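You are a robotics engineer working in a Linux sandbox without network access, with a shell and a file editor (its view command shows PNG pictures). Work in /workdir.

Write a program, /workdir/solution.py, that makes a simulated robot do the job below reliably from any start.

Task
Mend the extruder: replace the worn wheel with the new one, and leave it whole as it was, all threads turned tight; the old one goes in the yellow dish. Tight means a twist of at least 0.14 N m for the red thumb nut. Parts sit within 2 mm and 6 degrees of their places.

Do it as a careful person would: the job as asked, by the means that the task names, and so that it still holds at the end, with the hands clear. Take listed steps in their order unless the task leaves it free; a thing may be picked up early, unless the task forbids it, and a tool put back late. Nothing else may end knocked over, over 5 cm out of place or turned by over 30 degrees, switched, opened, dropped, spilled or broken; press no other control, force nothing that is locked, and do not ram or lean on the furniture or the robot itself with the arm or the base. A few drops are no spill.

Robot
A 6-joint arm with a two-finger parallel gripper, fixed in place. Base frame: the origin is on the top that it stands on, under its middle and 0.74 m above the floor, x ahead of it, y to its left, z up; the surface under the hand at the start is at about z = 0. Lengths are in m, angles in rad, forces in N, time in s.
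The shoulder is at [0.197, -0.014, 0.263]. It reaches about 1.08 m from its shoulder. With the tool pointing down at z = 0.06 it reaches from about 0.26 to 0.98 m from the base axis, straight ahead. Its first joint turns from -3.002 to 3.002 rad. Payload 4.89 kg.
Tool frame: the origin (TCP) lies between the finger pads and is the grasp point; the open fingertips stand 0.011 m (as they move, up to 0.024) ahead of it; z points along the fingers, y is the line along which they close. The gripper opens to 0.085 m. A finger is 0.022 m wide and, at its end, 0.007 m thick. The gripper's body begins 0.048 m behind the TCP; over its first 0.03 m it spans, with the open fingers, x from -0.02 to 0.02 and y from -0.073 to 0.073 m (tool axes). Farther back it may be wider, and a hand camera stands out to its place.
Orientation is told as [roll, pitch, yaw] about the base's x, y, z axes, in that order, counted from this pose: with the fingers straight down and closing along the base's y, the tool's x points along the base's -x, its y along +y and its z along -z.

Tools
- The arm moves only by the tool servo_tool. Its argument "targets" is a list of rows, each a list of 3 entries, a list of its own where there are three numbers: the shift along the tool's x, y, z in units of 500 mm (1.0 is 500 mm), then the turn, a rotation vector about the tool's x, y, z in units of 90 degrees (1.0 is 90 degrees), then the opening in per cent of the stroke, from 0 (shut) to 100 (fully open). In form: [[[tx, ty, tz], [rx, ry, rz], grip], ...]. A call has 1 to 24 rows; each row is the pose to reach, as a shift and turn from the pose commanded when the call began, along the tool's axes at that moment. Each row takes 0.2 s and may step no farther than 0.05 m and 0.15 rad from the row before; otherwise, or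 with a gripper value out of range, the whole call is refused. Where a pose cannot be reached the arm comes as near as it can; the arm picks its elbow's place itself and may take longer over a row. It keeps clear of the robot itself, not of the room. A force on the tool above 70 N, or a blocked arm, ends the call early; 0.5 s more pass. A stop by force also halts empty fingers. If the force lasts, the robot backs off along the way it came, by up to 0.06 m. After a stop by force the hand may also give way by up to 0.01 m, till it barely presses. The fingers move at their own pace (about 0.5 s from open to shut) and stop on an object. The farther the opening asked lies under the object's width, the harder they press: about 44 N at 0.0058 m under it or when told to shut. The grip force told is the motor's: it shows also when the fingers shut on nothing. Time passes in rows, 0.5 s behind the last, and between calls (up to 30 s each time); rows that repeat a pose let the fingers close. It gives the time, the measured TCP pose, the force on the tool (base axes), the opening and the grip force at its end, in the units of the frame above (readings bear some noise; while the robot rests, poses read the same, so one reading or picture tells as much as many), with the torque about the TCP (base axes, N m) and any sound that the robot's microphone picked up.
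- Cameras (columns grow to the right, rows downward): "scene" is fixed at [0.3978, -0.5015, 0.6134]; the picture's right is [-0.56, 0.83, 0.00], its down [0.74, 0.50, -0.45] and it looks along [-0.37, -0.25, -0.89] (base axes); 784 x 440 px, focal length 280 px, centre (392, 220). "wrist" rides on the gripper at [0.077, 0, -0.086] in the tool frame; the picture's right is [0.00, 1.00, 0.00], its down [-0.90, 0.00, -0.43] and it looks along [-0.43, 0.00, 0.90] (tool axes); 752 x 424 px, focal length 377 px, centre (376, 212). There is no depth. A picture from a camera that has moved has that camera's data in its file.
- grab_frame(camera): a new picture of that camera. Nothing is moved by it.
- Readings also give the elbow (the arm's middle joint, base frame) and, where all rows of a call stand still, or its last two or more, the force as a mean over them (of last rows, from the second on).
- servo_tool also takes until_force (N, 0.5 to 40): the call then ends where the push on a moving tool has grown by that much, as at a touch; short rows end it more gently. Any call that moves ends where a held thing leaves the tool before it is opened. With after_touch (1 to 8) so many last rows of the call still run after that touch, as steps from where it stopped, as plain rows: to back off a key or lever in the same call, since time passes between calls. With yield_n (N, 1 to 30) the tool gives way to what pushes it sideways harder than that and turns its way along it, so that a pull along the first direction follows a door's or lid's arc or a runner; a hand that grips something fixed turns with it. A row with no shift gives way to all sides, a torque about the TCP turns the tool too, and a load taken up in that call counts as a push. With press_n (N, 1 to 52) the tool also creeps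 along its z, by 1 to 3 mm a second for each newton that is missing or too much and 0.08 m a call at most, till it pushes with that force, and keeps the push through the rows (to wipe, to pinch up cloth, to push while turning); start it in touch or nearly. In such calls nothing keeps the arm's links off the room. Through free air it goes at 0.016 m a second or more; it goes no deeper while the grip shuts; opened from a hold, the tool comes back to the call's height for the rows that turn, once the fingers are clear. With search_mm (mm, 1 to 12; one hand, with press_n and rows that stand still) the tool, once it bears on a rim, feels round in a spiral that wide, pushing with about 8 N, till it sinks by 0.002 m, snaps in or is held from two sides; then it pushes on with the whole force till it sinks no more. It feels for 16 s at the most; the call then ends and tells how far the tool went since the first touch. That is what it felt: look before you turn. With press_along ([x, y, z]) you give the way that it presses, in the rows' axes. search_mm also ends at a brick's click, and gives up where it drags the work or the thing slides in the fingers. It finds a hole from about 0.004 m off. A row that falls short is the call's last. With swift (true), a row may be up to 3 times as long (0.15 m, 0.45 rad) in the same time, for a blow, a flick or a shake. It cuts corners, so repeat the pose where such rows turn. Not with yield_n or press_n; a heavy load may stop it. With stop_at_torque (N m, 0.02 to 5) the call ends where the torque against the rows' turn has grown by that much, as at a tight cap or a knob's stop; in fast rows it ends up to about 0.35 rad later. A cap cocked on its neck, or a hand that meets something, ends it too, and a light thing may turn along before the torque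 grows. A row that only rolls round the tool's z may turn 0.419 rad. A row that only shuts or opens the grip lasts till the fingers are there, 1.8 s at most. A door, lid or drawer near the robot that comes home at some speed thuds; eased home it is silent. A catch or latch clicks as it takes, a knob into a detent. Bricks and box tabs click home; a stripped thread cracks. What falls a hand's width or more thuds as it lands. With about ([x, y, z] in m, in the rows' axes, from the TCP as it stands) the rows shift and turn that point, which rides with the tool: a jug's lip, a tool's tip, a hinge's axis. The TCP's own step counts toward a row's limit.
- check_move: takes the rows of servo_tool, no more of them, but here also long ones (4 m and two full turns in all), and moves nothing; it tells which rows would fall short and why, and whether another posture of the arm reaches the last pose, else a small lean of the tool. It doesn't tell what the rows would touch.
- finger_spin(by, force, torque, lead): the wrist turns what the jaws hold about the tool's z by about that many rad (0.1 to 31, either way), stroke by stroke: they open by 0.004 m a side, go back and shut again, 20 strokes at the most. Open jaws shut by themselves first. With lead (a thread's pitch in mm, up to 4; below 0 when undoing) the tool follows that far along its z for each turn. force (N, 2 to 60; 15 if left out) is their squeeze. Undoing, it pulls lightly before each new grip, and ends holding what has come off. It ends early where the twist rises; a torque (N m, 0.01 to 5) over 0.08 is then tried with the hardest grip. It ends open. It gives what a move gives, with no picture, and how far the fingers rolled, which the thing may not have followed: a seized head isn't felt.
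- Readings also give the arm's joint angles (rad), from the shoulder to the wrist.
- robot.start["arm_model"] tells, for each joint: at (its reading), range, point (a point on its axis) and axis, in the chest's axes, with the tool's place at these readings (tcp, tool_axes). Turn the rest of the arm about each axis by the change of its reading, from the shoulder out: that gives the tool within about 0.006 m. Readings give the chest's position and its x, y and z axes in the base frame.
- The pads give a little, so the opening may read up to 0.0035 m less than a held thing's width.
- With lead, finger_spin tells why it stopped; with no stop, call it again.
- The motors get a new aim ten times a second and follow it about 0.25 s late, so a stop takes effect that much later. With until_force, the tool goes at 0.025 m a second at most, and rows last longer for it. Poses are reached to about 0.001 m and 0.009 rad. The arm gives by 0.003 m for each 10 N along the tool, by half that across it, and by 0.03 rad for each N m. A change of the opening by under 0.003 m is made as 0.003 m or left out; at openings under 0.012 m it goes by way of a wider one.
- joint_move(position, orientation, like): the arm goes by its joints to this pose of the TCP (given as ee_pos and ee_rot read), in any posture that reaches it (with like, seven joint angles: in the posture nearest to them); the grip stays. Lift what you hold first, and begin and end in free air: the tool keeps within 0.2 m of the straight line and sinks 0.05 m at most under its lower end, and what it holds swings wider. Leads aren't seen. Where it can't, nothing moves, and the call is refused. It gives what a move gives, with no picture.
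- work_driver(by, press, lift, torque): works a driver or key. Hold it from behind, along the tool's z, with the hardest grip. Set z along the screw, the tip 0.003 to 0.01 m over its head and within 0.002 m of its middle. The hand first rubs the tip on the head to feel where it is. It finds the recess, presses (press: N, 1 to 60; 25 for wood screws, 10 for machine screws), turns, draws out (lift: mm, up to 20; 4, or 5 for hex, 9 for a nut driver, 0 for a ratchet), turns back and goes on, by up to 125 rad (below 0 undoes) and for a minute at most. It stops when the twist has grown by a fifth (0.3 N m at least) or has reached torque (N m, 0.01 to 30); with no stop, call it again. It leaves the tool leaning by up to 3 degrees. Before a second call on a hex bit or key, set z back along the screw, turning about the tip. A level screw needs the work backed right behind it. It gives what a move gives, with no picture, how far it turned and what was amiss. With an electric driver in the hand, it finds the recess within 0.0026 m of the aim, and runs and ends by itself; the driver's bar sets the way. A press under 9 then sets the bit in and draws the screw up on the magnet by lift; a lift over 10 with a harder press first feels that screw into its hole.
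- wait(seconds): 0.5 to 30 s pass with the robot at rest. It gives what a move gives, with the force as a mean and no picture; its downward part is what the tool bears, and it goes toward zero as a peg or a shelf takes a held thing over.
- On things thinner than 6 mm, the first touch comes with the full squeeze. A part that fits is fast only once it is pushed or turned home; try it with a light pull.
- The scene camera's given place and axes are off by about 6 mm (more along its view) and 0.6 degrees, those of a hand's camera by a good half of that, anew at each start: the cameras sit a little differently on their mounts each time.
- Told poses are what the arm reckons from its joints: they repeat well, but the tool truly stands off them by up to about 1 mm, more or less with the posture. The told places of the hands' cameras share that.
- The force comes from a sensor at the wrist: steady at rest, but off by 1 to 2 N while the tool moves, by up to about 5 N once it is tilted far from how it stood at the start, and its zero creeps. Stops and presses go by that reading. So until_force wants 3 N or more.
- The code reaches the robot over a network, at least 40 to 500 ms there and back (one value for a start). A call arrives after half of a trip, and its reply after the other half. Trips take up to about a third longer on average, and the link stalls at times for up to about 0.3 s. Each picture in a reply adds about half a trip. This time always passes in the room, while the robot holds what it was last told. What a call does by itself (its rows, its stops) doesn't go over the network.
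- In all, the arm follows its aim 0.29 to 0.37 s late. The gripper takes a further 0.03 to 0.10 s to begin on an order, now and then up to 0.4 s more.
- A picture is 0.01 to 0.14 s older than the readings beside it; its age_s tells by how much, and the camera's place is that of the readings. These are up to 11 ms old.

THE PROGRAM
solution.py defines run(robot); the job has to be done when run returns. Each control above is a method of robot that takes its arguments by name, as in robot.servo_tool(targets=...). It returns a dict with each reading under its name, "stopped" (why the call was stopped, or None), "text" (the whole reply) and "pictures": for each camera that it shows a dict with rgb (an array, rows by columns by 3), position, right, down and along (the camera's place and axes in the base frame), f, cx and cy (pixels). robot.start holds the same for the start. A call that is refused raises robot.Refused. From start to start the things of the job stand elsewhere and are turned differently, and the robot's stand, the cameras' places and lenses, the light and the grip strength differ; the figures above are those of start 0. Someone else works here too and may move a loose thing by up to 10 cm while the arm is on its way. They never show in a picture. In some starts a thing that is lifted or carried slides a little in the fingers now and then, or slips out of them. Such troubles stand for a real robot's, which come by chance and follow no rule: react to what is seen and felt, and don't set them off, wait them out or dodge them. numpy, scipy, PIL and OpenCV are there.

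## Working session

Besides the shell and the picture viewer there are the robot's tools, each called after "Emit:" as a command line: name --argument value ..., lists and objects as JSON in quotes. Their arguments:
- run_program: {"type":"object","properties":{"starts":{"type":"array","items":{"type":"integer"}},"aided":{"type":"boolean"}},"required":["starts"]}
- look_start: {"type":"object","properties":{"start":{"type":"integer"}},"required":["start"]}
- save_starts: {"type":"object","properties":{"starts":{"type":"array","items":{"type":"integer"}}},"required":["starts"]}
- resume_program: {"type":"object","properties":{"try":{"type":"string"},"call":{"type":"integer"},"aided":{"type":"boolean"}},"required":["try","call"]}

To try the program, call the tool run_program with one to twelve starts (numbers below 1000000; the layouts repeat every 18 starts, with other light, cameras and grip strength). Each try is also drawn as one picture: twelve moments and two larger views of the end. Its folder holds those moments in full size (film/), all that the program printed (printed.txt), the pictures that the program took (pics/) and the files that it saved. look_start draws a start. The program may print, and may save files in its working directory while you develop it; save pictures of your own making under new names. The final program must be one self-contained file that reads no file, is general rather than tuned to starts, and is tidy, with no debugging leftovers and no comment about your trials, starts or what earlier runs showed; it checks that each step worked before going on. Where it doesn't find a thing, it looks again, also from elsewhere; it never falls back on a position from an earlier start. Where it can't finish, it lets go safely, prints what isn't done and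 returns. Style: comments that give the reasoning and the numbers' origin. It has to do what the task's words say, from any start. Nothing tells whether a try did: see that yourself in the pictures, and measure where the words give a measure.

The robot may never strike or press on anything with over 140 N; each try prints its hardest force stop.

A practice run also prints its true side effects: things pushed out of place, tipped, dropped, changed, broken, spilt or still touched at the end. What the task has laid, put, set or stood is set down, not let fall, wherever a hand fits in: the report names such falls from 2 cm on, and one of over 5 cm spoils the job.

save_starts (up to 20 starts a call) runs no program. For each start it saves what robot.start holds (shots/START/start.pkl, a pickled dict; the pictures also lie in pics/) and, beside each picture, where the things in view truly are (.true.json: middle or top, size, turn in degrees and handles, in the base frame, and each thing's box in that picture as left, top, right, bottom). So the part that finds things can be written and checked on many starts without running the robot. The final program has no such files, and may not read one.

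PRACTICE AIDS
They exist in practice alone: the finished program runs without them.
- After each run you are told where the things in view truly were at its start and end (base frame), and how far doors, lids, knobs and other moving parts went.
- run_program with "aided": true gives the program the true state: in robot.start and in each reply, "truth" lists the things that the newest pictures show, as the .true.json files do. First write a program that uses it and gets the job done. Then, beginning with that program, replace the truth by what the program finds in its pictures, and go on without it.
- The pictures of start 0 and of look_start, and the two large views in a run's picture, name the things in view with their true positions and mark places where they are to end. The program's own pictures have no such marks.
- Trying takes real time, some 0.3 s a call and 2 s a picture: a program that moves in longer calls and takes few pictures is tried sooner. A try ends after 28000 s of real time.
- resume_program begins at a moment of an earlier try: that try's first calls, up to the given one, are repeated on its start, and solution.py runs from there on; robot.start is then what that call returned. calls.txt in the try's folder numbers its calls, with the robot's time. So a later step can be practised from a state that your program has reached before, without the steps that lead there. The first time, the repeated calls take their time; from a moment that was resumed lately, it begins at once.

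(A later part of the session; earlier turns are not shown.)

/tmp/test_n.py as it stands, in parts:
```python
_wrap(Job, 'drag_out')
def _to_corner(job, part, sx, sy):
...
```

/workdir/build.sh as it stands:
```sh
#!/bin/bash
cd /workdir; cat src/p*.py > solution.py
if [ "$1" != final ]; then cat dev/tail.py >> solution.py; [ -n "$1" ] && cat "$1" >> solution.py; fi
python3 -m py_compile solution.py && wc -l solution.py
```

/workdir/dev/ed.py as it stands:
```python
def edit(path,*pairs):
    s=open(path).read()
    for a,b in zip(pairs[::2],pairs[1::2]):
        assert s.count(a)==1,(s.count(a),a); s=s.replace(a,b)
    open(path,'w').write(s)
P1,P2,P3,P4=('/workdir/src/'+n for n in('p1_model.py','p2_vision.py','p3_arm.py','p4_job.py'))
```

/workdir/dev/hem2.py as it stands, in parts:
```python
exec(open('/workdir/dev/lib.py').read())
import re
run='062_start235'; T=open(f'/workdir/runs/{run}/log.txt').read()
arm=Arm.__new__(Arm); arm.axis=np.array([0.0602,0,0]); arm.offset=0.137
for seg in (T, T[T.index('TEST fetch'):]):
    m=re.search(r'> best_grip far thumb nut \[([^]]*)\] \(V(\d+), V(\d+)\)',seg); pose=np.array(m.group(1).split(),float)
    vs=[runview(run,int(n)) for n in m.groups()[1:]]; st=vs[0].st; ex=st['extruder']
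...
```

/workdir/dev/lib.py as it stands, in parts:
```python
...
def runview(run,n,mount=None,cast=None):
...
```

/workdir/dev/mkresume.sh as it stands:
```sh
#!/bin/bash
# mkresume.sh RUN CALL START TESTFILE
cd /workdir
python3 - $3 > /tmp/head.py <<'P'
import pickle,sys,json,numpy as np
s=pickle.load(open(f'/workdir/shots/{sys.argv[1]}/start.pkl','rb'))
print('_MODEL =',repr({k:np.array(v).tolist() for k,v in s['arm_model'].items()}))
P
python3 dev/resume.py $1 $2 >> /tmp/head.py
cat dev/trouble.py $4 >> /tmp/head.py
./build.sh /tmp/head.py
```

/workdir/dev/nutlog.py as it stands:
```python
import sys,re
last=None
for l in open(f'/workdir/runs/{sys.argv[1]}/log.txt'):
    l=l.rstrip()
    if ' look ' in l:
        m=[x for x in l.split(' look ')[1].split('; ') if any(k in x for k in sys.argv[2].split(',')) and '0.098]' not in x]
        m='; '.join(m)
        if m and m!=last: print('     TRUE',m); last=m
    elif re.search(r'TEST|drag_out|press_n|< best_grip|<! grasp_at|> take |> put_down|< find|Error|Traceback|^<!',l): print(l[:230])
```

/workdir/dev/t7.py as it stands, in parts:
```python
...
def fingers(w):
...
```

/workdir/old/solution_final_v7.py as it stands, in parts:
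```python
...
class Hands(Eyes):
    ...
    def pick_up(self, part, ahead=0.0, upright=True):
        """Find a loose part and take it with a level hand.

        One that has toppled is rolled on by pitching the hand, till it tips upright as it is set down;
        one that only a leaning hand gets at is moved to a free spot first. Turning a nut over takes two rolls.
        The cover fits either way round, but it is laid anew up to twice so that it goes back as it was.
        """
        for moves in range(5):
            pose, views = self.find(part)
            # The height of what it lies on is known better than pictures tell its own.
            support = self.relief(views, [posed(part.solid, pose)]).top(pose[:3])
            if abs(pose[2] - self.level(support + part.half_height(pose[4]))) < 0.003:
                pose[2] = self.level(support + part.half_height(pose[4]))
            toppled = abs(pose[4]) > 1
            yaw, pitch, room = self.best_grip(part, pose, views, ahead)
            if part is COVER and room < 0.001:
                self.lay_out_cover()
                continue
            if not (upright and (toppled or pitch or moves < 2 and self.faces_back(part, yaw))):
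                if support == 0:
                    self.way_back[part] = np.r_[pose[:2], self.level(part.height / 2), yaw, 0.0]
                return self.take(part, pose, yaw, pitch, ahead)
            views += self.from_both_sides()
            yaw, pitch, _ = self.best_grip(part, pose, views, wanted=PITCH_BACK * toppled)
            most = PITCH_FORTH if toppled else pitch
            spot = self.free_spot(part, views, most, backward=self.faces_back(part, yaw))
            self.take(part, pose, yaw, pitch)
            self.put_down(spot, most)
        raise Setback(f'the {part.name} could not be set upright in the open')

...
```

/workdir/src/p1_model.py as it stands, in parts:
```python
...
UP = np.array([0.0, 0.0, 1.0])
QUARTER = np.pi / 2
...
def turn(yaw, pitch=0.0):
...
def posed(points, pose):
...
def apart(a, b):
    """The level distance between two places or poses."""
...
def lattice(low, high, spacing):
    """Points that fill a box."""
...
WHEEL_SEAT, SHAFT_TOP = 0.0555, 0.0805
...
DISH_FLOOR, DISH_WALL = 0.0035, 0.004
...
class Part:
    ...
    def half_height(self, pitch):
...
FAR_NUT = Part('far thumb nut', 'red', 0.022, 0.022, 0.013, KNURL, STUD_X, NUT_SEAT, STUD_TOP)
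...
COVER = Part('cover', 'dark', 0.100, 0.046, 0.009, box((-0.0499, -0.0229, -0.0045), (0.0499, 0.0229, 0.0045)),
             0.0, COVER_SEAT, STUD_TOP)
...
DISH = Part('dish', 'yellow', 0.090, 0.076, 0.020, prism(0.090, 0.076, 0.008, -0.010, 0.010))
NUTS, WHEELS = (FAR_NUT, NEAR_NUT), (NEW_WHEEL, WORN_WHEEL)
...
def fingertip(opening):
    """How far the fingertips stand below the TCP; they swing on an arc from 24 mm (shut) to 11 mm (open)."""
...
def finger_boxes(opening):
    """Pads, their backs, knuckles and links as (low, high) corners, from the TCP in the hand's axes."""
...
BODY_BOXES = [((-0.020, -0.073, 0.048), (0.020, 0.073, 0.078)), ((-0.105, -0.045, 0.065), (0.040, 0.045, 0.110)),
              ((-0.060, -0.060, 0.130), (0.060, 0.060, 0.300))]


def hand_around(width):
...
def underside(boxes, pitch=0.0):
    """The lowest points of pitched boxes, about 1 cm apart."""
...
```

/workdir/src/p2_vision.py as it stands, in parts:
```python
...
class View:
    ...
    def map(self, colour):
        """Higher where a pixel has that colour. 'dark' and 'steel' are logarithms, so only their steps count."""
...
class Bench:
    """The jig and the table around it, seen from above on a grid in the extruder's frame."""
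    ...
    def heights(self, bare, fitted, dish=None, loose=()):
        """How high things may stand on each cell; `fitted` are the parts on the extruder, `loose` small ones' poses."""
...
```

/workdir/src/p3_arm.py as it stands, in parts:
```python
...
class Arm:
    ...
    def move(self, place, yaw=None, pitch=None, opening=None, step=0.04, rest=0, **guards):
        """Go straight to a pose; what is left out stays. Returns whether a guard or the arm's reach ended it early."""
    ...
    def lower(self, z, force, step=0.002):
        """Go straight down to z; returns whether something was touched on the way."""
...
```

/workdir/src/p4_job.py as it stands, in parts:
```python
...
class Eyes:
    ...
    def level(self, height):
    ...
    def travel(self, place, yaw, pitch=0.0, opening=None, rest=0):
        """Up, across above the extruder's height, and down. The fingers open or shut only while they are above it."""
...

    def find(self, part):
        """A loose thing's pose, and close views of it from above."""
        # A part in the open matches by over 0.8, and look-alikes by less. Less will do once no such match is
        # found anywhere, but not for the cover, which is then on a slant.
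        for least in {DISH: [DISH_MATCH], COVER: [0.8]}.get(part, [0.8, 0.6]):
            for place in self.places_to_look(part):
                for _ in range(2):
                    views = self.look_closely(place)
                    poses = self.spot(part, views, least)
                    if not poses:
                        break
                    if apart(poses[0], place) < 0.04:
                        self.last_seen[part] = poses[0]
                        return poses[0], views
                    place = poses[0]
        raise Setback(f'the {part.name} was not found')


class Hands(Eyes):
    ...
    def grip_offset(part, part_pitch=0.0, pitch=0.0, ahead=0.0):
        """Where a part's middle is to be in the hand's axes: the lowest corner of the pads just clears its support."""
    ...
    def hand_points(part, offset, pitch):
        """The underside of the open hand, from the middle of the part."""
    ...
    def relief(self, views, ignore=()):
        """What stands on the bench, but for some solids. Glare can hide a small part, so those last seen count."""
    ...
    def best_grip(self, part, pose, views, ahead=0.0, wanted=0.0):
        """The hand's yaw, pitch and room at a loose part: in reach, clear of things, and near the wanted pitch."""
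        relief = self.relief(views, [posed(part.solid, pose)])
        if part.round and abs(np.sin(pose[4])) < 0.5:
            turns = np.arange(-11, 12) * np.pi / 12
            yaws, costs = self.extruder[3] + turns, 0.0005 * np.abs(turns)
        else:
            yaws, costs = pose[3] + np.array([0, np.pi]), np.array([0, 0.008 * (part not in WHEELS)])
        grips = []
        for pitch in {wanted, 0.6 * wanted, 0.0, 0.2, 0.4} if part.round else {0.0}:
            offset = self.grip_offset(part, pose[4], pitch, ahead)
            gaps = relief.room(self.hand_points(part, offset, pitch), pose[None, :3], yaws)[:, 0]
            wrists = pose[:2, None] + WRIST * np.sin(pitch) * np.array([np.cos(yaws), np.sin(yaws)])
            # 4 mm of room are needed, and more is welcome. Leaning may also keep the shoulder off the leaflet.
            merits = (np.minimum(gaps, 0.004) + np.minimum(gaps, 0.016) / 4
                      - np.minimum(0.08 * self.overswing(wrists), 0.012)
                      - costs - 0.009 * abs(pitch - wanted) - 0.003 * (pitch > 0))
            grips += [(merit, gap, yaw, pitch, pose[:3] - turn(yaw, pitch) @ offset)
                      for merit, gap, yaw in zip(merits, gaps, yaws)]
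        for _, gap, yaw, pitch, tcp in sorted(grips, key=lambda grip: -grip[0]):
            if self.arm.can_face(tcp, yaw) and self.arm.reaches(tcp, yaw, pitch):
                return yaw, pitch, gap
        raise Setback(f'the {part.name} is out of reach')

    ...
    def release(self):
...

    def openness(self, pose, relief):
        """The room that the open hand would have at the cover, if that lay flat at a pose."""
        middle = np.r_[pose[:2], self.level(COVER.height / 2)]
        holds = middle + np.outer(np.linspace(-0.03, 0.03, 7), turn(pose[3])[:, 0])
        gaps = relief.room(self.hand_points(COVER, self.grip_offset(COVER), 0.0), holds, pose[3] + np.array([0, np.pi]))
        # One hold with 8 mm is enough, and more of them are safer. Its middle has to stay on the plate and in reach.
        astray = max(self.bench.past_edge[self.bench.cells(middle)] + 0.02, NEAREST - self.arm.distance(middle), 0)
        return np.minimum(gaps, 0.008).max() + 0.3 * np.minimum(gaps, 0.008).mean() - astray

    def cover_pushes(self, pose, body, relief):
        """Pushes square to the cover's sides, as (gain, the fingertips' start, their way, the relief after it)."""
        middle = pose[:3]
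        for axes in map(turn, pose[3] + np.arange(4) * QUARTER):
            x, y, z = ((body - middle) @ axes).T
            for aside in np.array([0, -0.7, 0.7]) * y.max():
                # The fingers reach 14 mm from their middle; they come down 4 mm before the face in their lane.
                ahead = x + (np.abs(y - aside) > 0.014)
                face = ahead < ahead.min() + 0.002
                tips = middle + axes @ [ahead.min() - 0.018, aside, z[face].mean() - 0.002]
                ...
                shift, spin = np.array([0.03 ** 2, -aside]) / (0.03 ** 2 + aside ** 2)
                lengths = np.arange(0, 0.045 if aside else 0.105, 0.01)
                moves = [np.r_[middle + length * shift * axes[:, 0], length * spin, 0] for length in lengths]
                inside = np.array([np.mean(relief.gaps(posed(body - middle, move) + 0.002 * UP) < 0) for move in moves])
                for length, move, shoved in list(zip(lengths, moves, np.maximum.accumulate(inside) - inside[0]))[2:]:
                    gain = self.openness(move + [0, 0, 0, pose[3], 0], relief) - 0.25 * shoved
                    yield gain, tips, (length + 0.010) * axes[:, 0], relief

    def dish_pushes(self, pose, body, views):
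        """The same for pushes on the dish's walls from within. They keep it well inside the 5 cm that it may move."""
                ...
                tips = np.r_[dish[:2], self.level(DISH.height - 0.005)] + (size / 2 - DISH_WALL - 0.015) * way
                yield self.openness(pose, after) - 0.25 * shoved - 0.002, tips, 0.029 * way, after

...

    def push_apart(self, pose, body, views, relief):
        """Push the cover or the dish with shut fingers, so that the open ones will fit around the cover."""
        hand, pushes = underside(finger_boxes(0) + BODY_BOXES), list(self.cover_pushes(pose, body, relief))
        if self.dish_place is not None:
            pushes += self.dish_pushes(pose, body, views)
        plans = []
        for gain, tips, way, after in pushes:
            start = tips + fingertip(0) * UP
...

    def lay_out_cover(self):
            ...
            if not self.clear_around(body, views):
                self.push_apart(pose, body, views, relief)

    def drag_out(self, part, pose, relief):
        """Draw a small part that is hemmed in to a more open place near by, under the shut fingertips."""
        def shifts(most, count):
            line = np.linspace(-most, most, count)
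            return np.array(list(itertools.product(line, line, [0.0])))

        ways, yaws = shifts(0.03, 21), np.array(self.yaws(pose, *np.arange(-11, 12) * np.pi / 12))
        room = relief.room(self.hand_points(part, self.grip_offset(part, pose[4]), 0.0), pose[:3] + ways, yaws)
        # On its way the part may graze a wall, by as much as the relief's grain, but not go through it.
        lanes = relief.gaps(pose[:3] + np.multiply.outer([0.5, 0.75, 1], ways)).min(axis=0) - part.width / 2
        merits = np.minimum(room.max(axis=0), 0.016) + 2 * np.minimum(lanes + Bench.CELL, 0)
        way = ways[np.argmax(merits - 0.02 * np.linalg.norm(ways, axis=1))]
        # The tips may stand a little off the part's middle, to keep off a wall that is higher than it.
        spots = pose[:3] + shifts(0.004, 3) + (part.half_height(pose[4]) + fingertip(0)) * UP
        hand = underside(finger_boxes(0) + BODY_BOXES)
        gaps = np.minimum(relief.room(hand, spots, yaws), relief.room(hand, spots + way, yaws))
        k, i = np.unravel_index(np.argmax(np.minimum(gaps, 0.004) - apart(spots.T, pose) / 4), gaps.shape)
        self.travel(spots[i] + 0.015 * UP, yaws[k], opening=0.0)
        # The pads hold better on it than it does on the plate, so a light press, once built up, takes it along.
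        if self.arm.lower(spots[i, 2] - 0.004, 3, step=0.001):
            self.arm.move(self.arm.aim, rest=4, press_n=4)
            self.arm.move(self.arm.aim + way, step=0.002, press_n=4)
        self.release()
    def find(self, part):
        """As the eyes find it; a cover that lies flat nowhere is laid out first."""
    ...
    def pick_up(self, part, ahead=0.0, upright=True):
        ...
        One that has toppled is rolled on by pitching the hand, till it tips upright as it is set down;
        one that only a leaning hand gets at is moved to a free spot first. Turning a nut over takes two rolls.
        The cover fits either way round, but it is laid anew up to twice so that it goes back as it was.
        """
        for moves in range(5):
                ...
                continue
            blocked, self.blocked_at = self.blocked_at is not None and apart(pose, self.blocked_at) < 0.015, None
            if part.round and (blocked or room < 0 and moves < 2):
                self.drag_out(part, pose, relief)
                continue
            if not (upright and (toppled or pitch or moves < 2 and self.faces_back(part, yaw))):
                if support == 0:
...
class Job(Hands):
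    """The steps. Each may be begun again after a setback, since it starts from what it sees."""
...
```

```bash
cd /workdir && cp -r src old/src_v7b && cd dev && python3 - <<'E'
from ed import *
s=open(P4).read()
a=s.index("    def drag_out(self, part, pose, relief):"); b=s.index("    def find(self, part):\n        \"\"\"As the eyes find it")
new='''    def drag_out(self, part, pose, relief):
        """Draw a small part off the dish's walls under the shut fingertips, since no finger fits behind it."""
        dish, yaws = self.last_seen[DISH], np.array(self.yaws(pose, *np.arange(-11, 12) * np.pi / 12))
        # It stays 5 mm inside the walls, or the dish would go along.
        inside = np.array([DISH.length, DISH.width]) / 2 - DISH_WALL - part.width / 2 - 0.005
        places = posed(lattice((*-inside, 0), (*inside, 0), 0.003), np.r_[dish[:2], pose[2], dish[3], 0])
        room = relief.room(self.hand_points(part, self.grip_offset(part, pose[4]), 0.0), places, yaws).max(axis=0)
        room = np.minimum(room, relief.gaps(places) - part.width / 2)
        way = places[np.argmax(room - 0.1 * apart(places.T, pose))] - pose[:3]
        # The tips may stand a little off the part's middle, to keep off a wall that is higher than it.
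        top = pose[:3] + (part.half_height(pose[4]) + fingertip(0)) * UP
        spots, hand = top + lattice((-0.004, -0.004, 0), (0.004, 0.004, 0), 0.003), underside(SHUT_HAND)
        gaps = np.minimum(relief.room(hand, spots, yaws), relief.room(hand, spots + way, yaws))
        k, i = np.unravel_index(np.argmax(np.minimum(gaps, 0.004) - apart(spots.T, pose) / 4), gaps.shape)
        self.travel(spots[i] + 0.015 * UP, yaws[k], opening=0.0)
        # The pads hold better on it than it does on the dish, so a light press, once built up, takes it along.
        if self.arm.lower(top[2] - 0.004, 3, step=0.001):
            self.arm.move(self.arm.aim, rest=4, press_n=4)
            self.arm.move(self.arm.aim + way, step=0.002, press_n=4)
        self.release()

'''
open(P4,'w').write(s[:a]+new+s[b:])
edit(P1,'''              ((-0.060, -0.060, 0.130), (0.060, 0.060, 0.300))]
''','''              ((-0.060, -0.060, 0.130), (0.060, 0.060, 0.300))]
SHUT_HAND = finger_boxes(0) + BODY_BOXES
''')
edit(P4,
'''    def openness(self, pose, relief):
        """The room that the open hand would have at the cover, if that lay flat at a pose."""
        middle = np.r_[pose[:2], self.level(COVER.height / 2)]
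        holds = middle + np.outer(np.linspace(-0.03, 0.03, 7), turn(pose[3])[:, 0])
        gaps = relief.room(self.hand_points(COVER, self.grip_offset(COVER), 0.0), holds, pose[3] + np.array([0, np.pi]))
''','''    def openness(self, part, pose, relief):
        """The room that the open hand would have at a part, if that lay flat on the plate at a pose."""
        middle = np.r_[pose[:2], self.level(part.height / 2)]
        holds = middle + np.outer([0] if part.round else np.linspace(-0.03, 0.03, 7), turn(pose[3])[:, 0])
        yaws = pose[3] + np.arange(0, 2 * np.pi, np.pi / 6 if part.round else np.pi)
        gaps = relief.room(self.hand_points(part, self.grip_offset(part), 0.0), holds, yaws)
''',
'''    def cover_pushes(self, pose, body, relief):
        """Pushes square to the cover's sides, as (gain, the fingertips' start, their way, the relief after it)."""
        middle = pose[:3]
        for axes in map(turn, pose[3] + np.arange(4) * QUARTER):
            x, y, z = ((body - middle) @ axes).T
            for aside in np.array([0, -0.7, 0.7]) * y.max():
''','''    def part_pushes(self, part, pose, body, relief):
        """Pushes square to a part's sides, as (gain, the fingertips' start, their way, the relief after it)."""
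        middle = pose[:3]
        for axes in map(turn, pose[3] + np.arange(0, 2 * np.pi, np.pi / 18 if part.round else QUARTER)):
            x, y, z = ((body - middle) @ axes).T
            for aside in np.array([0] if part.round else [0, -0.7, 0.7]) * y.max():
''',
'''                lengths = np.arange(0, 0.045 if aside else 0.105, 0.01)
''','''                lengths = np.arange(0, 0.045 if aside or part.round else 0.105, 0.01)
''',
'''gain = self.openness(move + [0, 0, 0, pose[3], 0], relief) - 0.25 * shoved''',
'''gain = self.openness(part, move + [0, 0, 0, pose[3], 0], relief) - 0.25 * shoved''',
'''    def dish_pushes(self, pose, body, views):''','''    def dish_pushes(self, part, pose, body, views):''',
'''yield self.openness(pose, after) - 0.25''','''yield self.openness(part, pose, after) - 0.25''',
'''    def push_apart(self, pose, body, views, relief):
        """Push the cover or the dish with shut fingers, so that the open ones will fit around the cover."""
        hand, pushes = underside(finger_boxes(0) + BODY_BOXES), list(self.cover_pushes(pose, body, relief))
        if self.dish_place is not None:
            pushes += self.dish_pushes(pose, body, views)
''','''    def push_apart(self, part, pose, body, views, relief):
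        """Push a part or the dish with shut fingers, so that the open ones will fit around the part."""
        hand, pushes = underside(SHUT_HAND), list(self.part_pushes(part, pose, body, relief))
        if self.dish_place is not None:
            pushes += self.dish_pushes(part, pose, body, views)
''',
'''                self.push_apart(pose, body, views, relief)
''','''                self.push_apart(COVER, pose, body, views, relief)
''',
'''            blocked, self.blocked_at = self.blocked_at is not None and apart(pose, self.blocked_at) < 0.015, None
            if part.round and (blocked or room < 0 and moves < 2):
                self.drag_out(part, pose, relief)
                continue
''','''            blocked, self.blocked_at = self.blocked_at is not None and apart(pose, self.blocked_at) < 0.02, None
            if blocked and part.round and room < 0.004 and support < WHEEL_SEAT:
                if support == DISH_FLOOR:
                    self.drag_out(part, pose, relief)
                else:
                    self.push_apart(part, pose, posed(part.solid, pose), views, relief)
                continue
''',
'''        one that only a leaning hand gets at is moved to a free spot first. Turning a nut over takes two rolls.
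''','''        one that only a leaning hand gets at is moved to a free spot first. Turning a nut over takes two rolls.
        One that is so hemmed in that a grasp has failed on it is shifted with shut fingers.
''')
E
cd /workdir && ./build.sh && cat dev/tail.py dev/trouble.py dev/lib.py | head -220
```

```text
1696 solution.py


# ======== development logging
import pickle as _pk, traceback as _tb, functools as _ft
_LOG = open('log.txt', 'w'); _N = [0]; _DEPTH = [0]; _STATE = {}; _LEAF = [(9, 9)]
def _f(x):
    if isinstance(x, np.ndarray): return '[' + ' '.join('%.4f' % v for v in x.ravel()[:11]) + ']'
    if isinstance(x, (float, np.floating)): return '%.4f' % x
    if isinstance(x, (tuple, list)): return '(' + ', '.join(_f(v) for v in x[:6]) + ')'
    if isinstance(x, Part): return x.name
    if isinstance(x, View): return 'V%d' % getattr(x, 'n', -1)
    if callable(x): return getattr(x, '__name__', '?')
    return str(x)
def _log(*a): _LOG.write(' ' * _DEPTH[0] + ' '.join(map(_f, a)) + '\n'); _LOG.flush()
class _Robot:
    def __init__(s, r): s.r, s.start, s.Refused = r, r.start, r.Refused
    def __getattr__(s, name):
        def call(**kw):
            _N[0] += 1
            r = getattr(s.r, name)(**kw)
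            if name == 'grab_frame':
                T = r.get('truth')
                for t in T or ():
                    if 'leaflet' in t['name'] and apart(t['centre'], _LEAF[0]) > 0.002: _LEAF[0] = t['centre']; _log('LEAFLET', t['centre'])
                _log('#%d look' % _N[0], '' if not T else '; '.join('%s %s y%s t%s' % (t['name'][-7:], t.get('centre'), t['yaw'], t.get('tilt')) for t in T if t['name'] in ('red thumb nut', 'extruder cover', 'worn wheel', 'new wheel', 'yellow dish')))
            elif name == 'check_move':
                _log('#%d check' % _N[0], r['text'][:70])
            else:
                extra = [l for l in r['text'].split('\n') if not l.startswith(('t:', 'ee_', 'wrist_f', 'mean f', 'torque:', 'gripper_w', 'finger_f', 'joint', 'elbow', 'chest', 'stopped', 'strokes'))]
                _log('#%d' % _N[0], name[:5], {k: v for k, v in kw.items() if k != 'targets'} or '', 't', r['t'], r['ee_pos'], r['ee_rot'], 'F', r['wrist_force'], 'T', r['torque'], 'w', r['gripper_width'], ' | '.join(extra)[:160], '' if not r.get('stopped') else 'STOP ' + ('touch' if 'changed by as much' in r['stopped'] else r['stopped'][:90]))
            return r
        return call
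def _wrap(cls, name):
    fn = getattr(cls, name)
    @_ft.wraps(fn)
    def w(self, *a, **k):
        _log('>', name, *[x for x in a if not (isinstance(x, np.ndarray) and x.ndim > 1)]); _DEPTH[0] += 1
        try: r = fn(self, *a, **k)
        except Exception as e: _DEPTH[0] -= 1; _log('<!', name, repr(e)); raise
        _DEPTH[0] -= 1
        if r is not None or name in ('on_pin', 'spot'): _log('<', name, r)
        if name in ('inspect', 'survey', 'fit_mount'): _log('  extruder', self.extruder, *([self.mount, self.cast, self.bench and self.bench.facing] if name != 'inspect' else []))
        if name in ('take', 'follow_slide'): _log('  in_hand', self.in_hand, self.in_hand_match)
        return r
    setattr(cls, name, w)
for _n in 'survey find_extruder fit_mount inspect on_pin mouth_of_thread spot find free_spot best_grip grasp take follow_slide pick_up put_down thread_on lift_off take_off scrap worn_wheel_in_dish put_on check_dish stand_clear lay_out_cover push_apart clear_around slanting_grips grasp_at'.split():
    _wrap(Job, _n)
_fa = fit_any_way_up
def fit_any_way_up(part, views, guess):
    r = _fa(part, views, guess); _log('  fit', part.colour, r[0], 'm', r[1]); return r
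_eh = Job.empty_hand
def _eh2(self):
    if self.held: _log('> empty_hand', self.held)
    return _eh(self)
Job.empty_hand = _eh2
_fs = fit_solids
def fit_solids(views, solids, pose, *a, **k):
    r = _fs(views, solids, pose, *a, **k); _log('  fit', solids[-1][1], r[0], 'm', r[1]); return r
_look = Eyes.look
def _look2(self):
    v = _look(self); v.n = _N[0]
    _STATE[_N[0]] = dict(cam={k: x for k, x in v.picture.items() if k != 'rgb'}, reply={k: self.arm.reply[k] for k in ('ee_pos', 'ee_rot', 'gripper_width')}, mount=self.mount, cast=self.cast, extruder=self.extruder.copy(), facing=self.bench and self.bench.facing, fitted=[p.name for p in self.fitted], last_seen={_f(k): x for k, x in self.last_seen.items()})
    _pk.dump(_STATE, open('state.pk', 'wb'))
    return v
Eyes.look = _look2
_run = run
def run(robot):
    try: _run(_Robot(robot))
    except Exception: _log(_tb.format_exc()); print(_tb.format_exc()[-700:])
_sc = Bench.slanting_cover
def _sc2(self, views, *a):
    r = _sc(self, views, *a); _log('  slanting', r[0], np.abs(r[1][2]), 'match', r[2]); return r
Bench.slanting_cover = _sc2
def _roll(job, part, p0=-0.45, p1=0.85, yaw=None):
    """take with pitch p0, set down with pitch p1"""
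    _log('> TROUBLE roll', part)
    pose, views = job.find(part)
    if yaw is None:
        yaw = job.extruder[3] if abs(np.sin(pose[4])) < 0.5 else pose[3] + np.pi * (np.cos(pose[3] - job.extruder[3]) < 0)
    spot = job.free_spot(part, job.from_both_sides(), 0.85)
    job.take(part, pose, yaw, p0)
    tcp = spot[:3] + 0.006 * UP - turn(spot[3], p1) @ job.in_hand[:3]
    job.arm.rise(job.level(CARRY)); job.arm.move(np.r_[tcp[:2], job.arm.aim[2]], spot[3], p1)
    job.arm.move(tcp + 0.02 * UP); job.arm.lower(tcp[2] - 0.02, 4)
    job.last_seen[part] = spot; job.release()
def _drop(job, part, x, y, z=CARRY, yaw=0.0, pitch=0.0):
    _log('> TROUBLE drop', part, x, y, z)
    job.pick_up(part)
    job.travel(posed([x, y, z], job.extruder), job.extruder[3] + yaw, pitch, rest=1)
    job.arm.jaws(0.06); job.empty_hand()
def _repark(job, part):
    job.pick_up(part, job.ahead(part)); job.put_down(job.free_spot(part, job.overview()))
def _test(fn):
    def run(robot):
        try: fn(_restore(_Robot(robot)))
        except Exception: _log(_tb.format_exc()); print(_tb.format_exc()[-700:])
    return run
import sys,pickle,glob,time,json
src=''.join(open(f).read() for f in sorted(glob.glob('/workdir/src/p*.py')))
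exec(compile(src,'sol','exec'))
sys.path.insert(0,'/workdir/dev')
from ov import *
np.set_printoptions(suppress=True,linewidth=200)
L=lambda f: pickle.load(open(f,'rb'))
def oldview(f,mount,w=None):
    d=L(f); w=d.get('width',.085) if w is None else w; R=Rotation.from_euler('xyz',d['ee_rot']).as_matrix()
    v=View(d,mount,1.0,[box(*b)@R.T+d['ee_pos'] for b in finger_boxes(w)]); v.d=d; return v
def runview(run,n,mount=None,cast=None):
    S=L(f'/workdir/runs/{run}/state.pk'); st=S[n]
    pic=dict(st['cam']); pic['rgb']=np.array(Image.open(picfile(run,n)).convert('RGB'))
    r=st['reply']; R=Rotation.from_euler('xyz',r['ee_rot']).as_matrix()
    v=View(pic,st['mount'] if mount is None else mount,st.get('cast',1.0) if cast is None else cast,[box(*b)@R.T+r['ee_pos'] for b in finger_boxes(r['gripper_width'])]); v.st=st; v.n=n; v.R=R; v.p=np.array(r['ee_pos']); return v

def picfile(run,n):
    S=L(f'/workdir/runs/{run}/state.pk'); fs=sorted(glob.glob(f'/workdir/runs/{run}/pics/*_wrist.png'),key=lambda f:int(f.split('/')[-1].split('_')[0]))
    return fs[-len(S):][sorted(S).index(n)]

def crop(run,n,p,r=40,k=4,solids=()):
    v=runview(run,n); c=v.camera.project(np.array(p[:3])).astype(int); im=Image.fromarray(v.picture['rgb'])
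    im=np.array(im.crop((c[0]-r,c[1]-r,c[0]+r,c[1]+r)).resize((2*r*k,2*r*k),Image.BICUBIC))
    for s in solids:
        q=(v.camera.project(s)-c+r+0.5)*k-0.5
        cv2.polylines(im,[cv2.convexHull(np.round(q).astype(np.int32))],True,(0,255,0),1)
    return im
```

```bash
cd /workdir && cat > dev/hem3.py <<'E'
exec(open('/workdir/dev/lib.py').read())
import re
import matplotlib; matplotlib.use('Agg'); import matplotlib.pyplot as plt
run='062_start235'; T=open(f'/workdir/runs/{run}/log.txt').read()
class FA(Arm):
    def __init__(s): s.axis=np.array([0.0602,0,0]); s.offset=0.137; s.rec=[]
    def lower(s,z,f,step=0): s.aim=np.r_[s.aim[:2],z]; s.rec.append(s.aim); return s.touch
    def move(s,p,*a,**k): s.aim=np.array(p); s.rec.append(s.aim)
fig,ax=plt.subplots(1,2,figsize=(14,7))
for n,seg in enumerate((T, T[T.index('TEST fetch'):])):
    m=re.search(r'> best_grip far thumb nut \[([^]]*)\] \(V(\d+), V(\d+)\)',seg); pose=np.array(m.group(1).split(),float)
    vs=[runview(run,int(k)) for k in m.groups()[1:]]; st=vs[0].st; ex=st['extruder']
    j=Job.__new__(Job); j.extruder=ex; j.bench=Bench(ex,st['facing']); P={p.name:p for p in NUTS+WHEELS+(COVER,DISH)}
    j.fitted={P[k] for k in st['fitted']}; j.last_seen={P[k]:v for k,v in st['last_seen'].items()}; j.last_seen[FAR_NUT]=pose; j.held=None
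    j.arm=FA(); j.tried_at=[]; j.dish_place=j.last_seen[DISH]; j.release=lambda:None
    def travel(p,yaw,**k): j.arm.aim=np.array(p); print('travel',p,yaw)
    j.travel=travel
    r=j.relief(vs,[posed(FAR_NUT.solid,pose)]); print(pose, r.top(pose[:3]))
    t=time.time(); j.arm.touch=bool(n)
    if n: j.drag_out(FAR_NUT,pose,r)
    else:
        j.push_apart(FAR_NUT,pose,posed(FAR_NUT.solid,pose),vs,r); print('again'); rec=list(j.arm.rec); j.push_apart(FAR_NUT,pose,posed(FAR_NUT.solid,pose),vs,r)
    print(time.time()-t, j.arm.rec)
    loc=lambda p:((np.array(p)[...,:3]-ex[:3])@turn(ex[3]))
    ax[n].imshow(r.heights.T,origin='lower',extent=(-.441,.439,-.341,.339),vmax=.06); c=loc(pose); ax[n].add_patch(plt.Circle(c[:2],.011,fill=False,color='r'))
    q=loc(j.arm.rec)
    for i in range(0,len(q),2+n): ax[n].plot(q[i:i+2+n,0],q[i:i+2+n,1],'-o',color='wm'[i>1])
    ax[n].set_xlim(c[0]-.12,c[0]+.12); ax[n].set_ylim(c[1]-.12,c[1]+.12)
plt.tight_layout(); plt.savefig('/tmp/hem3.png',dpi=70)
E
python3 dev/hem3.py
```

```text
Traceback (most recent call last):
  File "/workdir/dev/hem3.py", line 3, in <module>
    import matplotlib; matplotlib.use('Agg'); import matplotlib.pyplot as plt
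    ^^^^^^^^^^^^^^^^^
ModuleNotFoundError: No module named 'matplotlib'
```

```bash
cd /workdir && python3 - <<'E'
s=open('dev/hem3.py').read()
s=s.replace("import matplotlib; matplotlib.use('Agg'); import matplotlib.pyplot as plt\n","").replace("fig,ax=plt.subplots(1,2,figsize=(14,7))","ims=[]")
s=s[:s.index("    ax[n].imshow")]+'''    c=loc(pose); im=cv2.applyColorMap((np.clip((r.heights.T+.01)/.07,0,1)*255).astype(np.uint8),cv2.COLORMAP_VIRIDIS); im=cv2.resize(im,None,fx=5,fy=5,interpolation=0)
    px=lambda p:tuple(int(v) for v in ((p[:2]+[.441,.341])/.0004))
    cv2.circle(im,px(c),27,(0,0,255),2); q=loc(j.arm.rec)
    for i in range(0,len(q),2+n): cv2.arrowedLine(im,px(q[i]),px(q[i+1+n]),[(255,255,255),(255,0,255)][i>1],2)
    x,y=px(c); ims.append(im[y-280:y+280,x-280:x+280][::-1])
cv2.imwrite('/tmp/hem3.png',np.hstack(ims))
'''
open('dev/hem3.py','w').write(s)
E
python3 dev/hem3.py
```

```text
[0.5493 0.2314 0.0165 0.7884 0.    ] -0.0
travel [0.56043523 0.31223006 0.0712    ] 0.781613
again
travel [0.56043523 0.31223006 0.0712    ] 0.781613
2.747016668319702 [array([0.56043523, 0.31223006, 0.0492    ]), array([0.5810188 , 0.33265839, 0.0492    ]), array([0.56043523, 0.31223006, 0.0492    ]), array([0.5810188 , 0.33265839, 0.0492    ])]
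[0.5508 0.3327 0.02   0.7884 0.    ] 0.0035
travel [0.54946667 0.3287     0.0657    ] -2.0914132657906435
0.30300211906433105 [array([0.54946667, 0.3287    , 0.0467    ]), array([0.54946667, 0.3287    , 0.0467    ]), array([0.56083038, 0.31248191, 0.0467    ])]
```

View /tmp/hem3.png

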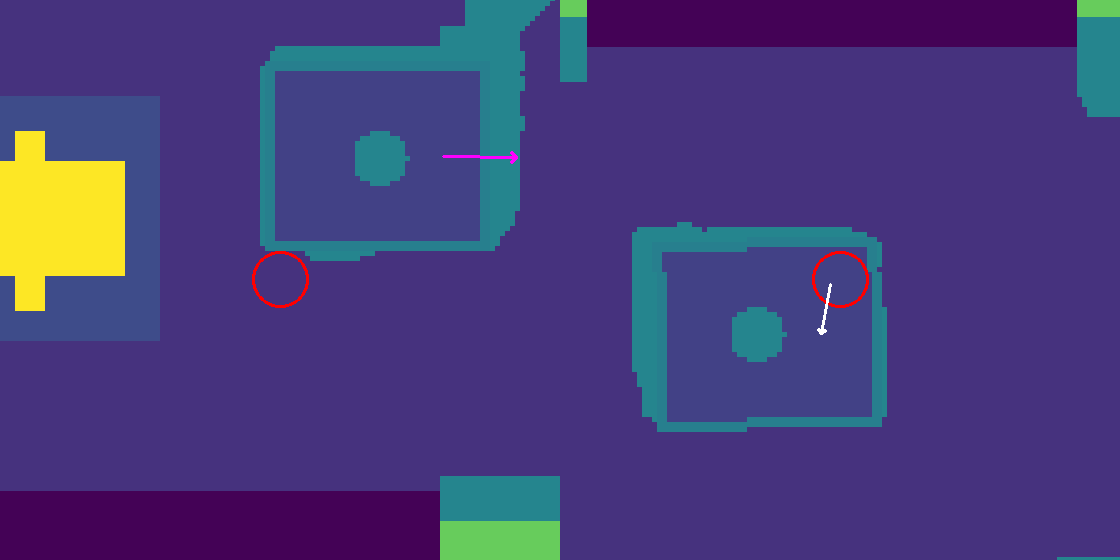

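```bash
cd /workdir/dev && python3 - <<'E'
from ed import *
edit(P4,
'''            if blocked and part.round and room < 0.004 and support < WHEEL_SEAT:
                if support == DISH_FLOOR:
                    self.drag_out(part, pose, relief)
                else:
                    self.push_apart(part, pose, posed(part.solid, pose), views, relief)
                continue
''','''            if blocked and part.round and room < 0.004 and support < WHEEL_SEAT:
                self.make_room(part)
                continue
''',
'''        One that is so hemmed in that a grasp has failed on it is shifted with shut fingers.
''','',
'''    def find(self, part):
        """As the eyes find it''','''    def make_room(self, part):
        """Free a small part that is so hemmed in that a grasp has failed. Both may shift the dish, so it is sought."""
        self.find(DISH)
        pose, views = self.find(part)
        body = posed(part.solid, pose)
        relief = self.relief(views, [body])
        if relief.top(pose[:3]) == DISH_FLOOR:
            self.drag_out(part, pose, relief)
        else:
            self.push_apart(part, pose, body, views, relief)
        self.find(DISH)

    def find(self, part):
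        """As the eyes find it''',
'''            relief = self.relief(views, [posed(part.solid, pose)])
            support = relief.top(pose[:3])
''','''            support = self.relief(views, [posed(part.solid, pose)]).top(pose[:3])
''')
E
cd /workdir && sed -i "s/^_wrap(Job, 'drag_out')/_wrap(Job, 'drag_out'); _wrap(Job, 'make_room')/; s/> 420/> 700/" /tmp/test_n.py && cp /tmp/test_n.py dev/test_n.py && sed -i 's/TEST|drag_out/TEST|make_room|push_apart|drag_out/' dev/nutlog.py && dev/mkresume.sh 058_start235 213 19 /tmp/test_n.py
```

```text
1770 solution.py
```

Emit:
resume_program --try "055_start235" --call 246 --aided true

```text
start 235: the program ran to its end; ended at 2330 s after 621 calls; force stops 0; side effects: none; picture: runs/063_start235/film.png
truly, at the start (base frame, m): new wheel middle [0.322, 0.127, 0.017], turned 165.0 degrees; extruder cover middle [0.453, 0.17, 0.087], turned 45.0 degrees; red thumb nut middle [0.426, 0.143, 0.098], turned 45.0 degrees; red thumb nut middle [0.479, 0.197, 0.098], turned 45.0 degrees; feed scrap top [0.541, 0.294, 0.013], turned 45.0 degrees; extruder middle [0.453, 0.17, 0.056], turned 45.0 degrees; repair jig plate middle [0.442, 0.18, 0.01], turned 45.0 degrees
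truly, at the end (base frame, m): extruder cover middle [0.453, 0.171, 0.088], turned 46.0 degrees; red thumb nut middle [0.426, 0.143, 0.098], turned 47.0 degrees; red thumb nut middle [0.568, 0.311, 0.02], turned -67.0 degrees; worn wheel middle [0.556, 0.294, 0.021], turned 38.0 degrees; feed scrap top [0.562, 0.307, 0.013], turned 45.0 degrees; extruder leaflet middle [0.202, 0.334, 0.133], turned 41.0 degrees
Setback: something is in the way of the fingers at the far thumb nut.
Setback: the far thumb nut is upside down.
Setback: the fingers missed the far thumb nut.
Setback: the fingers caught something else along with the far thumb nut.
Setback: something is in the way of the fingers at the far thumb nut.
Setback: something is in the way of the fingers at the far thumb nut.
Setback: something is in the way of the fingers at the far thumb nut.
Setback: something is in the way of the fingers at the far thumb nut.
Setback: something is in the way of the fingers at the far thumb nut.
Setback: something is in the way of the fingers at the far thumb nut.
Setback: something is in the way of the fingers at the far thumb nut.
Setback: something is in the way of the fingers at the far thumb nut.
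Setback: something is in the way of the fingers at the far thumb nut.
Setback: something is in the way of the fingers at the far thumb nut.
Setback: something is in the way of the fingers at the far thumb nut.
Setback: something is in the way of the fingers at the far thumb nut.
Setback: something is in the way of the fingers at the far thumb nut.
Setback: something is in the way of the fingers at the far thumb nut.
Setback: something is in the way of the fingers at the far thumb nut.
Setback: something is in the way of the fingers at the far thumb nut.
Setback: something is in the way of the fingers at the far thumb nut.
Setback: something is in the way of the fingers at the far thumb nut.
Setback: something is in the way of the fingers at the far thumb nut.
Setback: something is in the way of the fingers at the far thumb nut.
Setback: something is in the way of the fingers at the far thumb nut.
Setback: something is in the way of the fingers at the far thumb nut.
Setback: something is in the way of the fingers at the far thumb nut.
```

```bash
cd /workdir; python3 dev/nutlog.py 063_start235 nut,dish,wheel | cut -c1-220 | head -130
```

```text
     TRUE umb nut [0.548, 0.232, 0.016] y160.0 t180; n wheel [0.541, 0.294, 0.021] y45.0 t0; ow dish [0.541, 0.294, 0.02] y45.0 t0
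 < find ([0.5492 0.2315 0.0152 0.7884 0.0000], (V8, V11))
 < best_grip (-0.2588, 0.2000, -0.0020)
 < best_grip (-0.2588, 0.2000, -0.0020)
 > take far thumb nut [0.5492 0.2315 0.0165 0.7884 0.0000] -0.2588 0.2000
   <! grasp_at Setback('something is in the way of the fingers at the far thumb nut')
<! pick_up Setback('something is in the way of the fingers at the far thumb nut')
 < find ([0.5490 0.2319 0.0145 0.7884 0.0000], (V34, V37))
 < best_grip (1.5738, 0.0000, -0.0072)
 > make_room far thumb nut
  < find ([0.5418 0.2936 0.0200 0.7786 0.0000], (V40, V42))
  < find ([0.5489 0.2315 0.0146 0.7884 0.0000], (V44, V46))
  > push_apart far thumb nut [0.5489 0.2315 0.0146 0.7884 0.0000] (V44, V46) <<run_path>.Relief object at 0x7ff0ed96f350>
     TRUE umb nut [0.548, 0.232, 0.016] y160.0 t180; n wheel [0.556, 0.309, 0.021] y45.0 t0; ow dish [0.557, 0.311, 0.02] y45.0 t0
  < find ([0.5591 0.3104 0.0200 0.7765 0.0000], (V55, V57))
 < find ([0.5491 0.2319 0.0152 0.7884 0.0000], (V59, V61))
 < best_grip (-1.8296, 0.0000, 0.0100)
 > take far thumb nut [0.5491 0.2319 0.0165 0.7884 0.0000] -1.8296 0.0000 0.0000
<! pick_up Setback('the far thumb nut is upside down')
> put_down [0.5491 0.2319 0.0165 -1.8296 0.0000]
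     TRUE umb nut [0.548, 0.231, 0.045] y160.0 t163; n wheel [0.556, 0.309, 0.021] y45.0 t0; ow dish [0.557, 0.311, 0.02] y45.0 t0
     TRUE umb nut [0.548, 0.234, 0.016] y164.0 t180; n wheel [0.556, 0.309, 0.021] y45.0 t0; ow dish [0.557, 0.311, 0.02] y45.0 t0
 < find ([0.5493 0.2336 0.0175 0.7884 -3.1416], (V78, V80))
 < best_grip (-1.8296, 0.0000, 0.0117)
 < best_grip (-1.8296, -0.4500, 0.0100)
 > take far thumb nut [0.5493 0.2336 0.0165 0.7884 -3.1416] -1.8296 -0.4500
   <! grasp_at Setback('the fingers missed the far thumb nut')
<! pick_up Setback('the fingers missed the far thumb nut')
     TRUE umb nut [0.557, 0.182, 0.016] y154.0 t180; n wheel [0.556, 0.309, 0.021] y45.0 t0; ow dish [0.557, 0.311, 0.02] y45.0 t0
 < find ([0.5576 0.1819 0.0173 0.7884 -3.1416], (V105, V107))
 < best_grip (2.8828, 0.0000, 0.0146)
 < best_grip (3.6682, -0.4500, 0.0224)
 > take far thumb nut [0.5576 0.1819 0.0165 0.7884 -3.1416] 3.6682 -0.4500
     TRUE umb nut [0.556, 0.182, 0.016] y154.0 t180; n wheel [0.556, 0.309, 0.021] y45.0 t0; ow dish [0.557, 0.311, 0.02] y45.0 t0
 > put_down [0.4602 0.2899 0.0165 0.7884 0.0000] 0.8500
     TRUE umb nut [0.459, 0.29, 0.051] y-35.0 t105; n wheel [0.556, 0.309, 0.021] y45.0 t0; ow dish [0.557, 0.311, 0.02] y45.0 t0
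     TRUE umb nut [0.46, 0.293, 0.019] y-42.0 t90; n wheel [0.556, 0.309, 0.021] y45.0 t0; ow dish [0.557, 0.311, 0.02] y45.0 t0
 < find ([0.4609 0.2929 0.0204 0.8220 -1.5708], (V133, V135))
 < best_grip (0.8220, 0.0000, 0.0215)
 < best_grip (0.8220, 0.0000, 0.0215)
 > take far thumb nut [0.4609 0.2929 0.0210 0.8220 -1.5708] 0.8220 0.0000
 > put_down [0.5736 0.1913 0.0165 0.7884 0.0000] 0.8500
     TRUE umb nut [0.573, 0.191, 0.051] y-62.0 t42; n wheel [0.556, 0.309, 0.021] y45.0 t0; ow dish [0.557, 0.311, 0.02] y45.0 t0
     TRUE umb nut [0.578, 0.195, 0.016] y-47.0 t0; n wheel [0.556, 0.309, 0.021] y45.0 t0; ow dish [0.557, 0.311, 0.02] y45.0 t0
 < find ([0.5787 0.1950 0.0176 0.7884 0.0000], (V159, V161))
 < best_grip (0.7884, 0.0000, 0.0200)
 > take far thumb nut [0.5787 0.1950 0.0165 0.7884 0.0000] 0.7884 0.0000 0.0000
     TRUE umb nut [0.578, 0.196, 0.016] y-48.0 t1; n wheel [0.556, 0.309, 0.021] y45.0 t0; ow dish [0.557, 0.311, 0.02] y45.0 t0
     TRUE umb nut [0.453, 0.17, 0.288] y37.0 t0; n wheel [0.556, 0.309, 0.021] y45.0 t0; ow dish [0.557, 0.311, 0.02] y45.0 t0
> put_down [0.3192 0.1622 0.0165 0.7884 0.0000]
     TRUE umb nut [0.319, 0.163, 0.046] y-65.0 t0; n wheel [0.556, 0.309, 0.021] y45.0 t0; ow dish [0.557, 0.311, 0.02] y45.0 t0
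TEST corner
     TRUE umb nut [0.319, 0.163, 0.016] y-65.0 t0; n wheel [0.556, 0.309, 0.021] y45.0 t0; ow dish [0.557, 0.311, 0.02] y45.0 t0
< find ([0.5590 0.3105 0.0200 0.7761 0.0000], (V183, V185))
 < find ([0.3197 0.1623 0.0166 0.7884 0.0000], (V187, V189))
 < best_grip (0.7884, 0.0000, 0.0268)
 > take far thumb nut [0.3197 0.1623 0.0165 0.7884 0.0000] 0.7884 0.0000 0.0000
     TRUE umb nut [0.319, 0.163, 0.016] y-66.0 t0; n wheel [0.556, 0.309, 0.021] y45.0 t0; ow dish [0.557, 0.311, 0.02] y45.0 t0
> put_down [0.5747 0.3260 0.0200 0.7761 0.0000]
     TRUE umb nut [0.575, 0.326, 0.053] y-67.0 t0; n wheel [0.556, 0.309, 0.021] y45.0 t0; ow dish [0.557, 0.311, 0.02] y45.0 t0
     TRUE umb nut [0.574, 0.326, 0.02] y-66.0 t0; n wheel [0.556, 0.309, 0.021] y45.0 t0; ow dish [0.557, 0.311, 0.02] y45.0 t0
< find ([0.5752 0.3258 0.0214 0.7884 0.0000], (V206, V208))
#212 servo {'press_n': 4} t 1492.4000 (0.5661, 0.3426, 0.0503) (-0.0040, -0.0040, 0.7770) F (0.5000, -2.5000, 4.6000) T (-0.0300, -0.0100, 0.0000) w 0.0000
     TRUE umb nut [0.563, 0.346, 0.02] y-66.0 t0; n wheel [0.555, 0.31, 0.021] y45.0 t0; ow dish [0.557, 0.311, 0.02] y45.0 t0
TEST fetch
 < find ([0.5647 0.3463 0.0214 0.7884 0.0000], (V217, V219))
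 < best_grip (0.7884, 0.0000, -0.0057)
 > take far thumb nut [0.5647 0.3463 0.0200 0.7884 0.0000] 0.7884 0.0000 0.0000
   <! grasp_at Setback('the fingers caught something else along with the far thumb nut')
<! pick_up Setback('the fingers caught something else along with the far thumb nut')
     TRUE umb nut [0.564, 0.346, 0.02] y-67.0 t0; n wheel [0.559, 0.306, 0.021] y46.0 t0; ow dish [0.561, 0.308, 0.02] y45.0 t0
 < find ([0.5655 0.3455 0.0208 0.7884 0.0000], (V249, V251))
 < best_grip (0.7884, 0.0000, -0.0020)
 > make_room far thumb nut
  < find ([0.5622 0.3084 0.0200 0.7819 0.0000], (V254, V256))
  < find ([0.5654 0.3455 0.0212 0.7884 0.0000], (V258, V260))
  > drag_out far thumb nut [0.5654 0.3455 0.0212 0.7884 0.0000] <<run_path>.Relief object at 0x7ff0ecf4c980>
   #264 servo {'press_n': 4} t 1600.8000 (0.5645, 0.3441, 0.0506) (-0.0020, -0.0030, 0.7850) F (-0.6000, 0.9000, 2.5000) T (0.0600, -0.0900, -0.0100) w 0.0000
   #265 servo {'press_n': 4} t 1604.8000 (0.5673, 0.3153, 0.0505) (-0.0020, -0.0030, 0.7850) F (0.3000, 1.6000, 3.3000) T (0.0300, -0.0600, -0.0200) w 0.0000
     TRUE umb nut [0.567, 0.316, 0.02] y-67.0 t0; n wheel [0.557, 0.297, 0.021] y39.0 t0; ow dish [0.561, 0.307, 0.02] y45.0 t0
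  < find ([0.5626 0.3073 0.0200 0.7797 0.0000], (V268, V270))
 < find ([0.5680 0.3161 0.0211 0.7884 0.0000], (V272, V274))
 < best_grip (0.0030, 0.0000, 0.0028)
 > take far thumb nut [0.5680 0.3161 0.0200 0.7884 0.0000] 0.0030 0.0000 0.0000
   <! grasp_at Setback('something is in the way of the fingers at the far thumb nut')
<! pick_up Setback('something is in the way of the fingers at the far thumb nut')
 < find ([0.5679 0.3160 0.0207 0.7884 0.0000], (V282, V284))
 < best_grip (0.0030, 0.0000, 0.0028)
 > make_room far thumb nut
  < find ([0.5626 0.3074 0.0200 0.7832 0.0000], (V287, V289))
  < find ([0.5680 0.3161 0.0205 0.7884 0.0000], (V291, V293))
  > drag_out far thumb nut [0.5680 0.3161 0.0205 0.7884 0.0000] <<run_path>.Relief object at 0x7ff0ecf4c750>
   #298 servo {'press_n': 4} t 1672.8000 (0.5672, 0.3150, 0.0506) (0.0010, 0.0020, -2.0870) F (-0.7000, -0.7000, 2.9000) T (0.0600, -0.0300, -0.0100) w 0.0000
   #299 servo {'press_n': 4} t 1674.4000 (0.5673, 0.3102, 0.0505) (0.0000, 0.0040, -2.0870) F (0.2000, 1.5000, 2.4000) T (-0.0100, 0.0100, 0.0000) w 0.0000
     TRUE umb nut [0.567, 0.311, 0.02] y-67.0 t0; n wheel [0.556, 0.294, 0.021] y38.0 t0; ow dish [0.561, 0.307, 0.02] y45.0 t0
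  < find ([0.5622 0.3068 0.0200 0.7813 0.0000], (V302, V304))
 < find ([0.5680 0.3113 0.0212 0.7884 0.0000], (V306, V308))
 < best_grip (0.0030, 0.0000, 0.0040)
 > take far thumb nut [0.5680 0.3113 0.0200 0.7884 0.0000] 0.0030 0.0000 0.0000
   <! grasp_at Setback('something is in the way of the fingers at the far thumb nut')
<! pick_up Setback('something is in the way of the fingers at the far thumb nut')
 < find ([0.5681 0.3112 0.0210 0.7884 0.0000], (V316, V318))
 < best_grip (0.0030, 0.0000, 0.0040)
 > take far thumb nut [0.5681 0.3112 0.0200 0.7884 0.0000] 0.0030 0.0000 0.0000
   <! grasp_at Setback('something is in the way of the fingers at the far thumb nut')
<! pick_up Setback('something is in the way of the fingers at the far thumb nut')
 < find ([0.5683 0.3113 0.0205 0.7884 0.0000], (V326, V328))
 < best_grip (0.0030, 0.0000, 0.0040)
 > take far thumb nut [0.5683 0.3113 0.0200 0.7884 0.0000] 0.0030 0.0000 0.0000
   <! grasp_at Setback('something is in the way of the fingers at the far thumb nut')
<! pick_up Setback('something is in the way of the fingers at the far thumb nut')
 < find ([0.5683 0.3114 0.0209 0.7884 0.0000], (V336, V338))
 < best_grip (0.0030, 0.0000, 0.0040)
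 > take far thumb nut [0.5683 0.3114 0.0200 0.7884 0.0000] 0.0030 0.0000 0.0000
   <! grasp_at Setback('something is in the way of the fingers at the far thumb nut')
<! pick_up Setback('something is in the way of the fingers at the far thumb nut')
 < find ([0.5683 0.3112 0.0205 0.7884 0.0000], (V346, V348))
 < best_grip (0.0030, 0.0000, 0.0045)
 > take far thumb nut [0.5683 0.3112 0.0200 0.7884 0.0000] 0.0030 0.0000 0.0000
   <! grasp_at Setback('something is in the way of the fingers at the far thumb nut')
<! pick_up Setback('something is in the way of the fingers at the far thumb nut')
 < find ([0.5684 0.3115 0.0210 0.7884 0.0000], (V356, V358))
 < best_grip (0.0030, 0.0000, 0.0040)
 > take far thumb nut [0.5684 0.3115 0.0200 0.7884 0.0000] 0.0030 0.0000 0.0000
   <! grasp_at Setback('something is in the way of the fingers at the far thumb nut')
<! pick_up Setback('something is in the way of the fingers at the far thumb nut')
TEST corner 2
< find ([0.5627 0.3071 0.0200 0.7848 0.0000], (V367, V369))
 < find ([0.5682 0.3112 0.0212 0.7884 0.0000], (V371, V373))
 < best_grip (0.0030, 0.0000, 0.0040)
```

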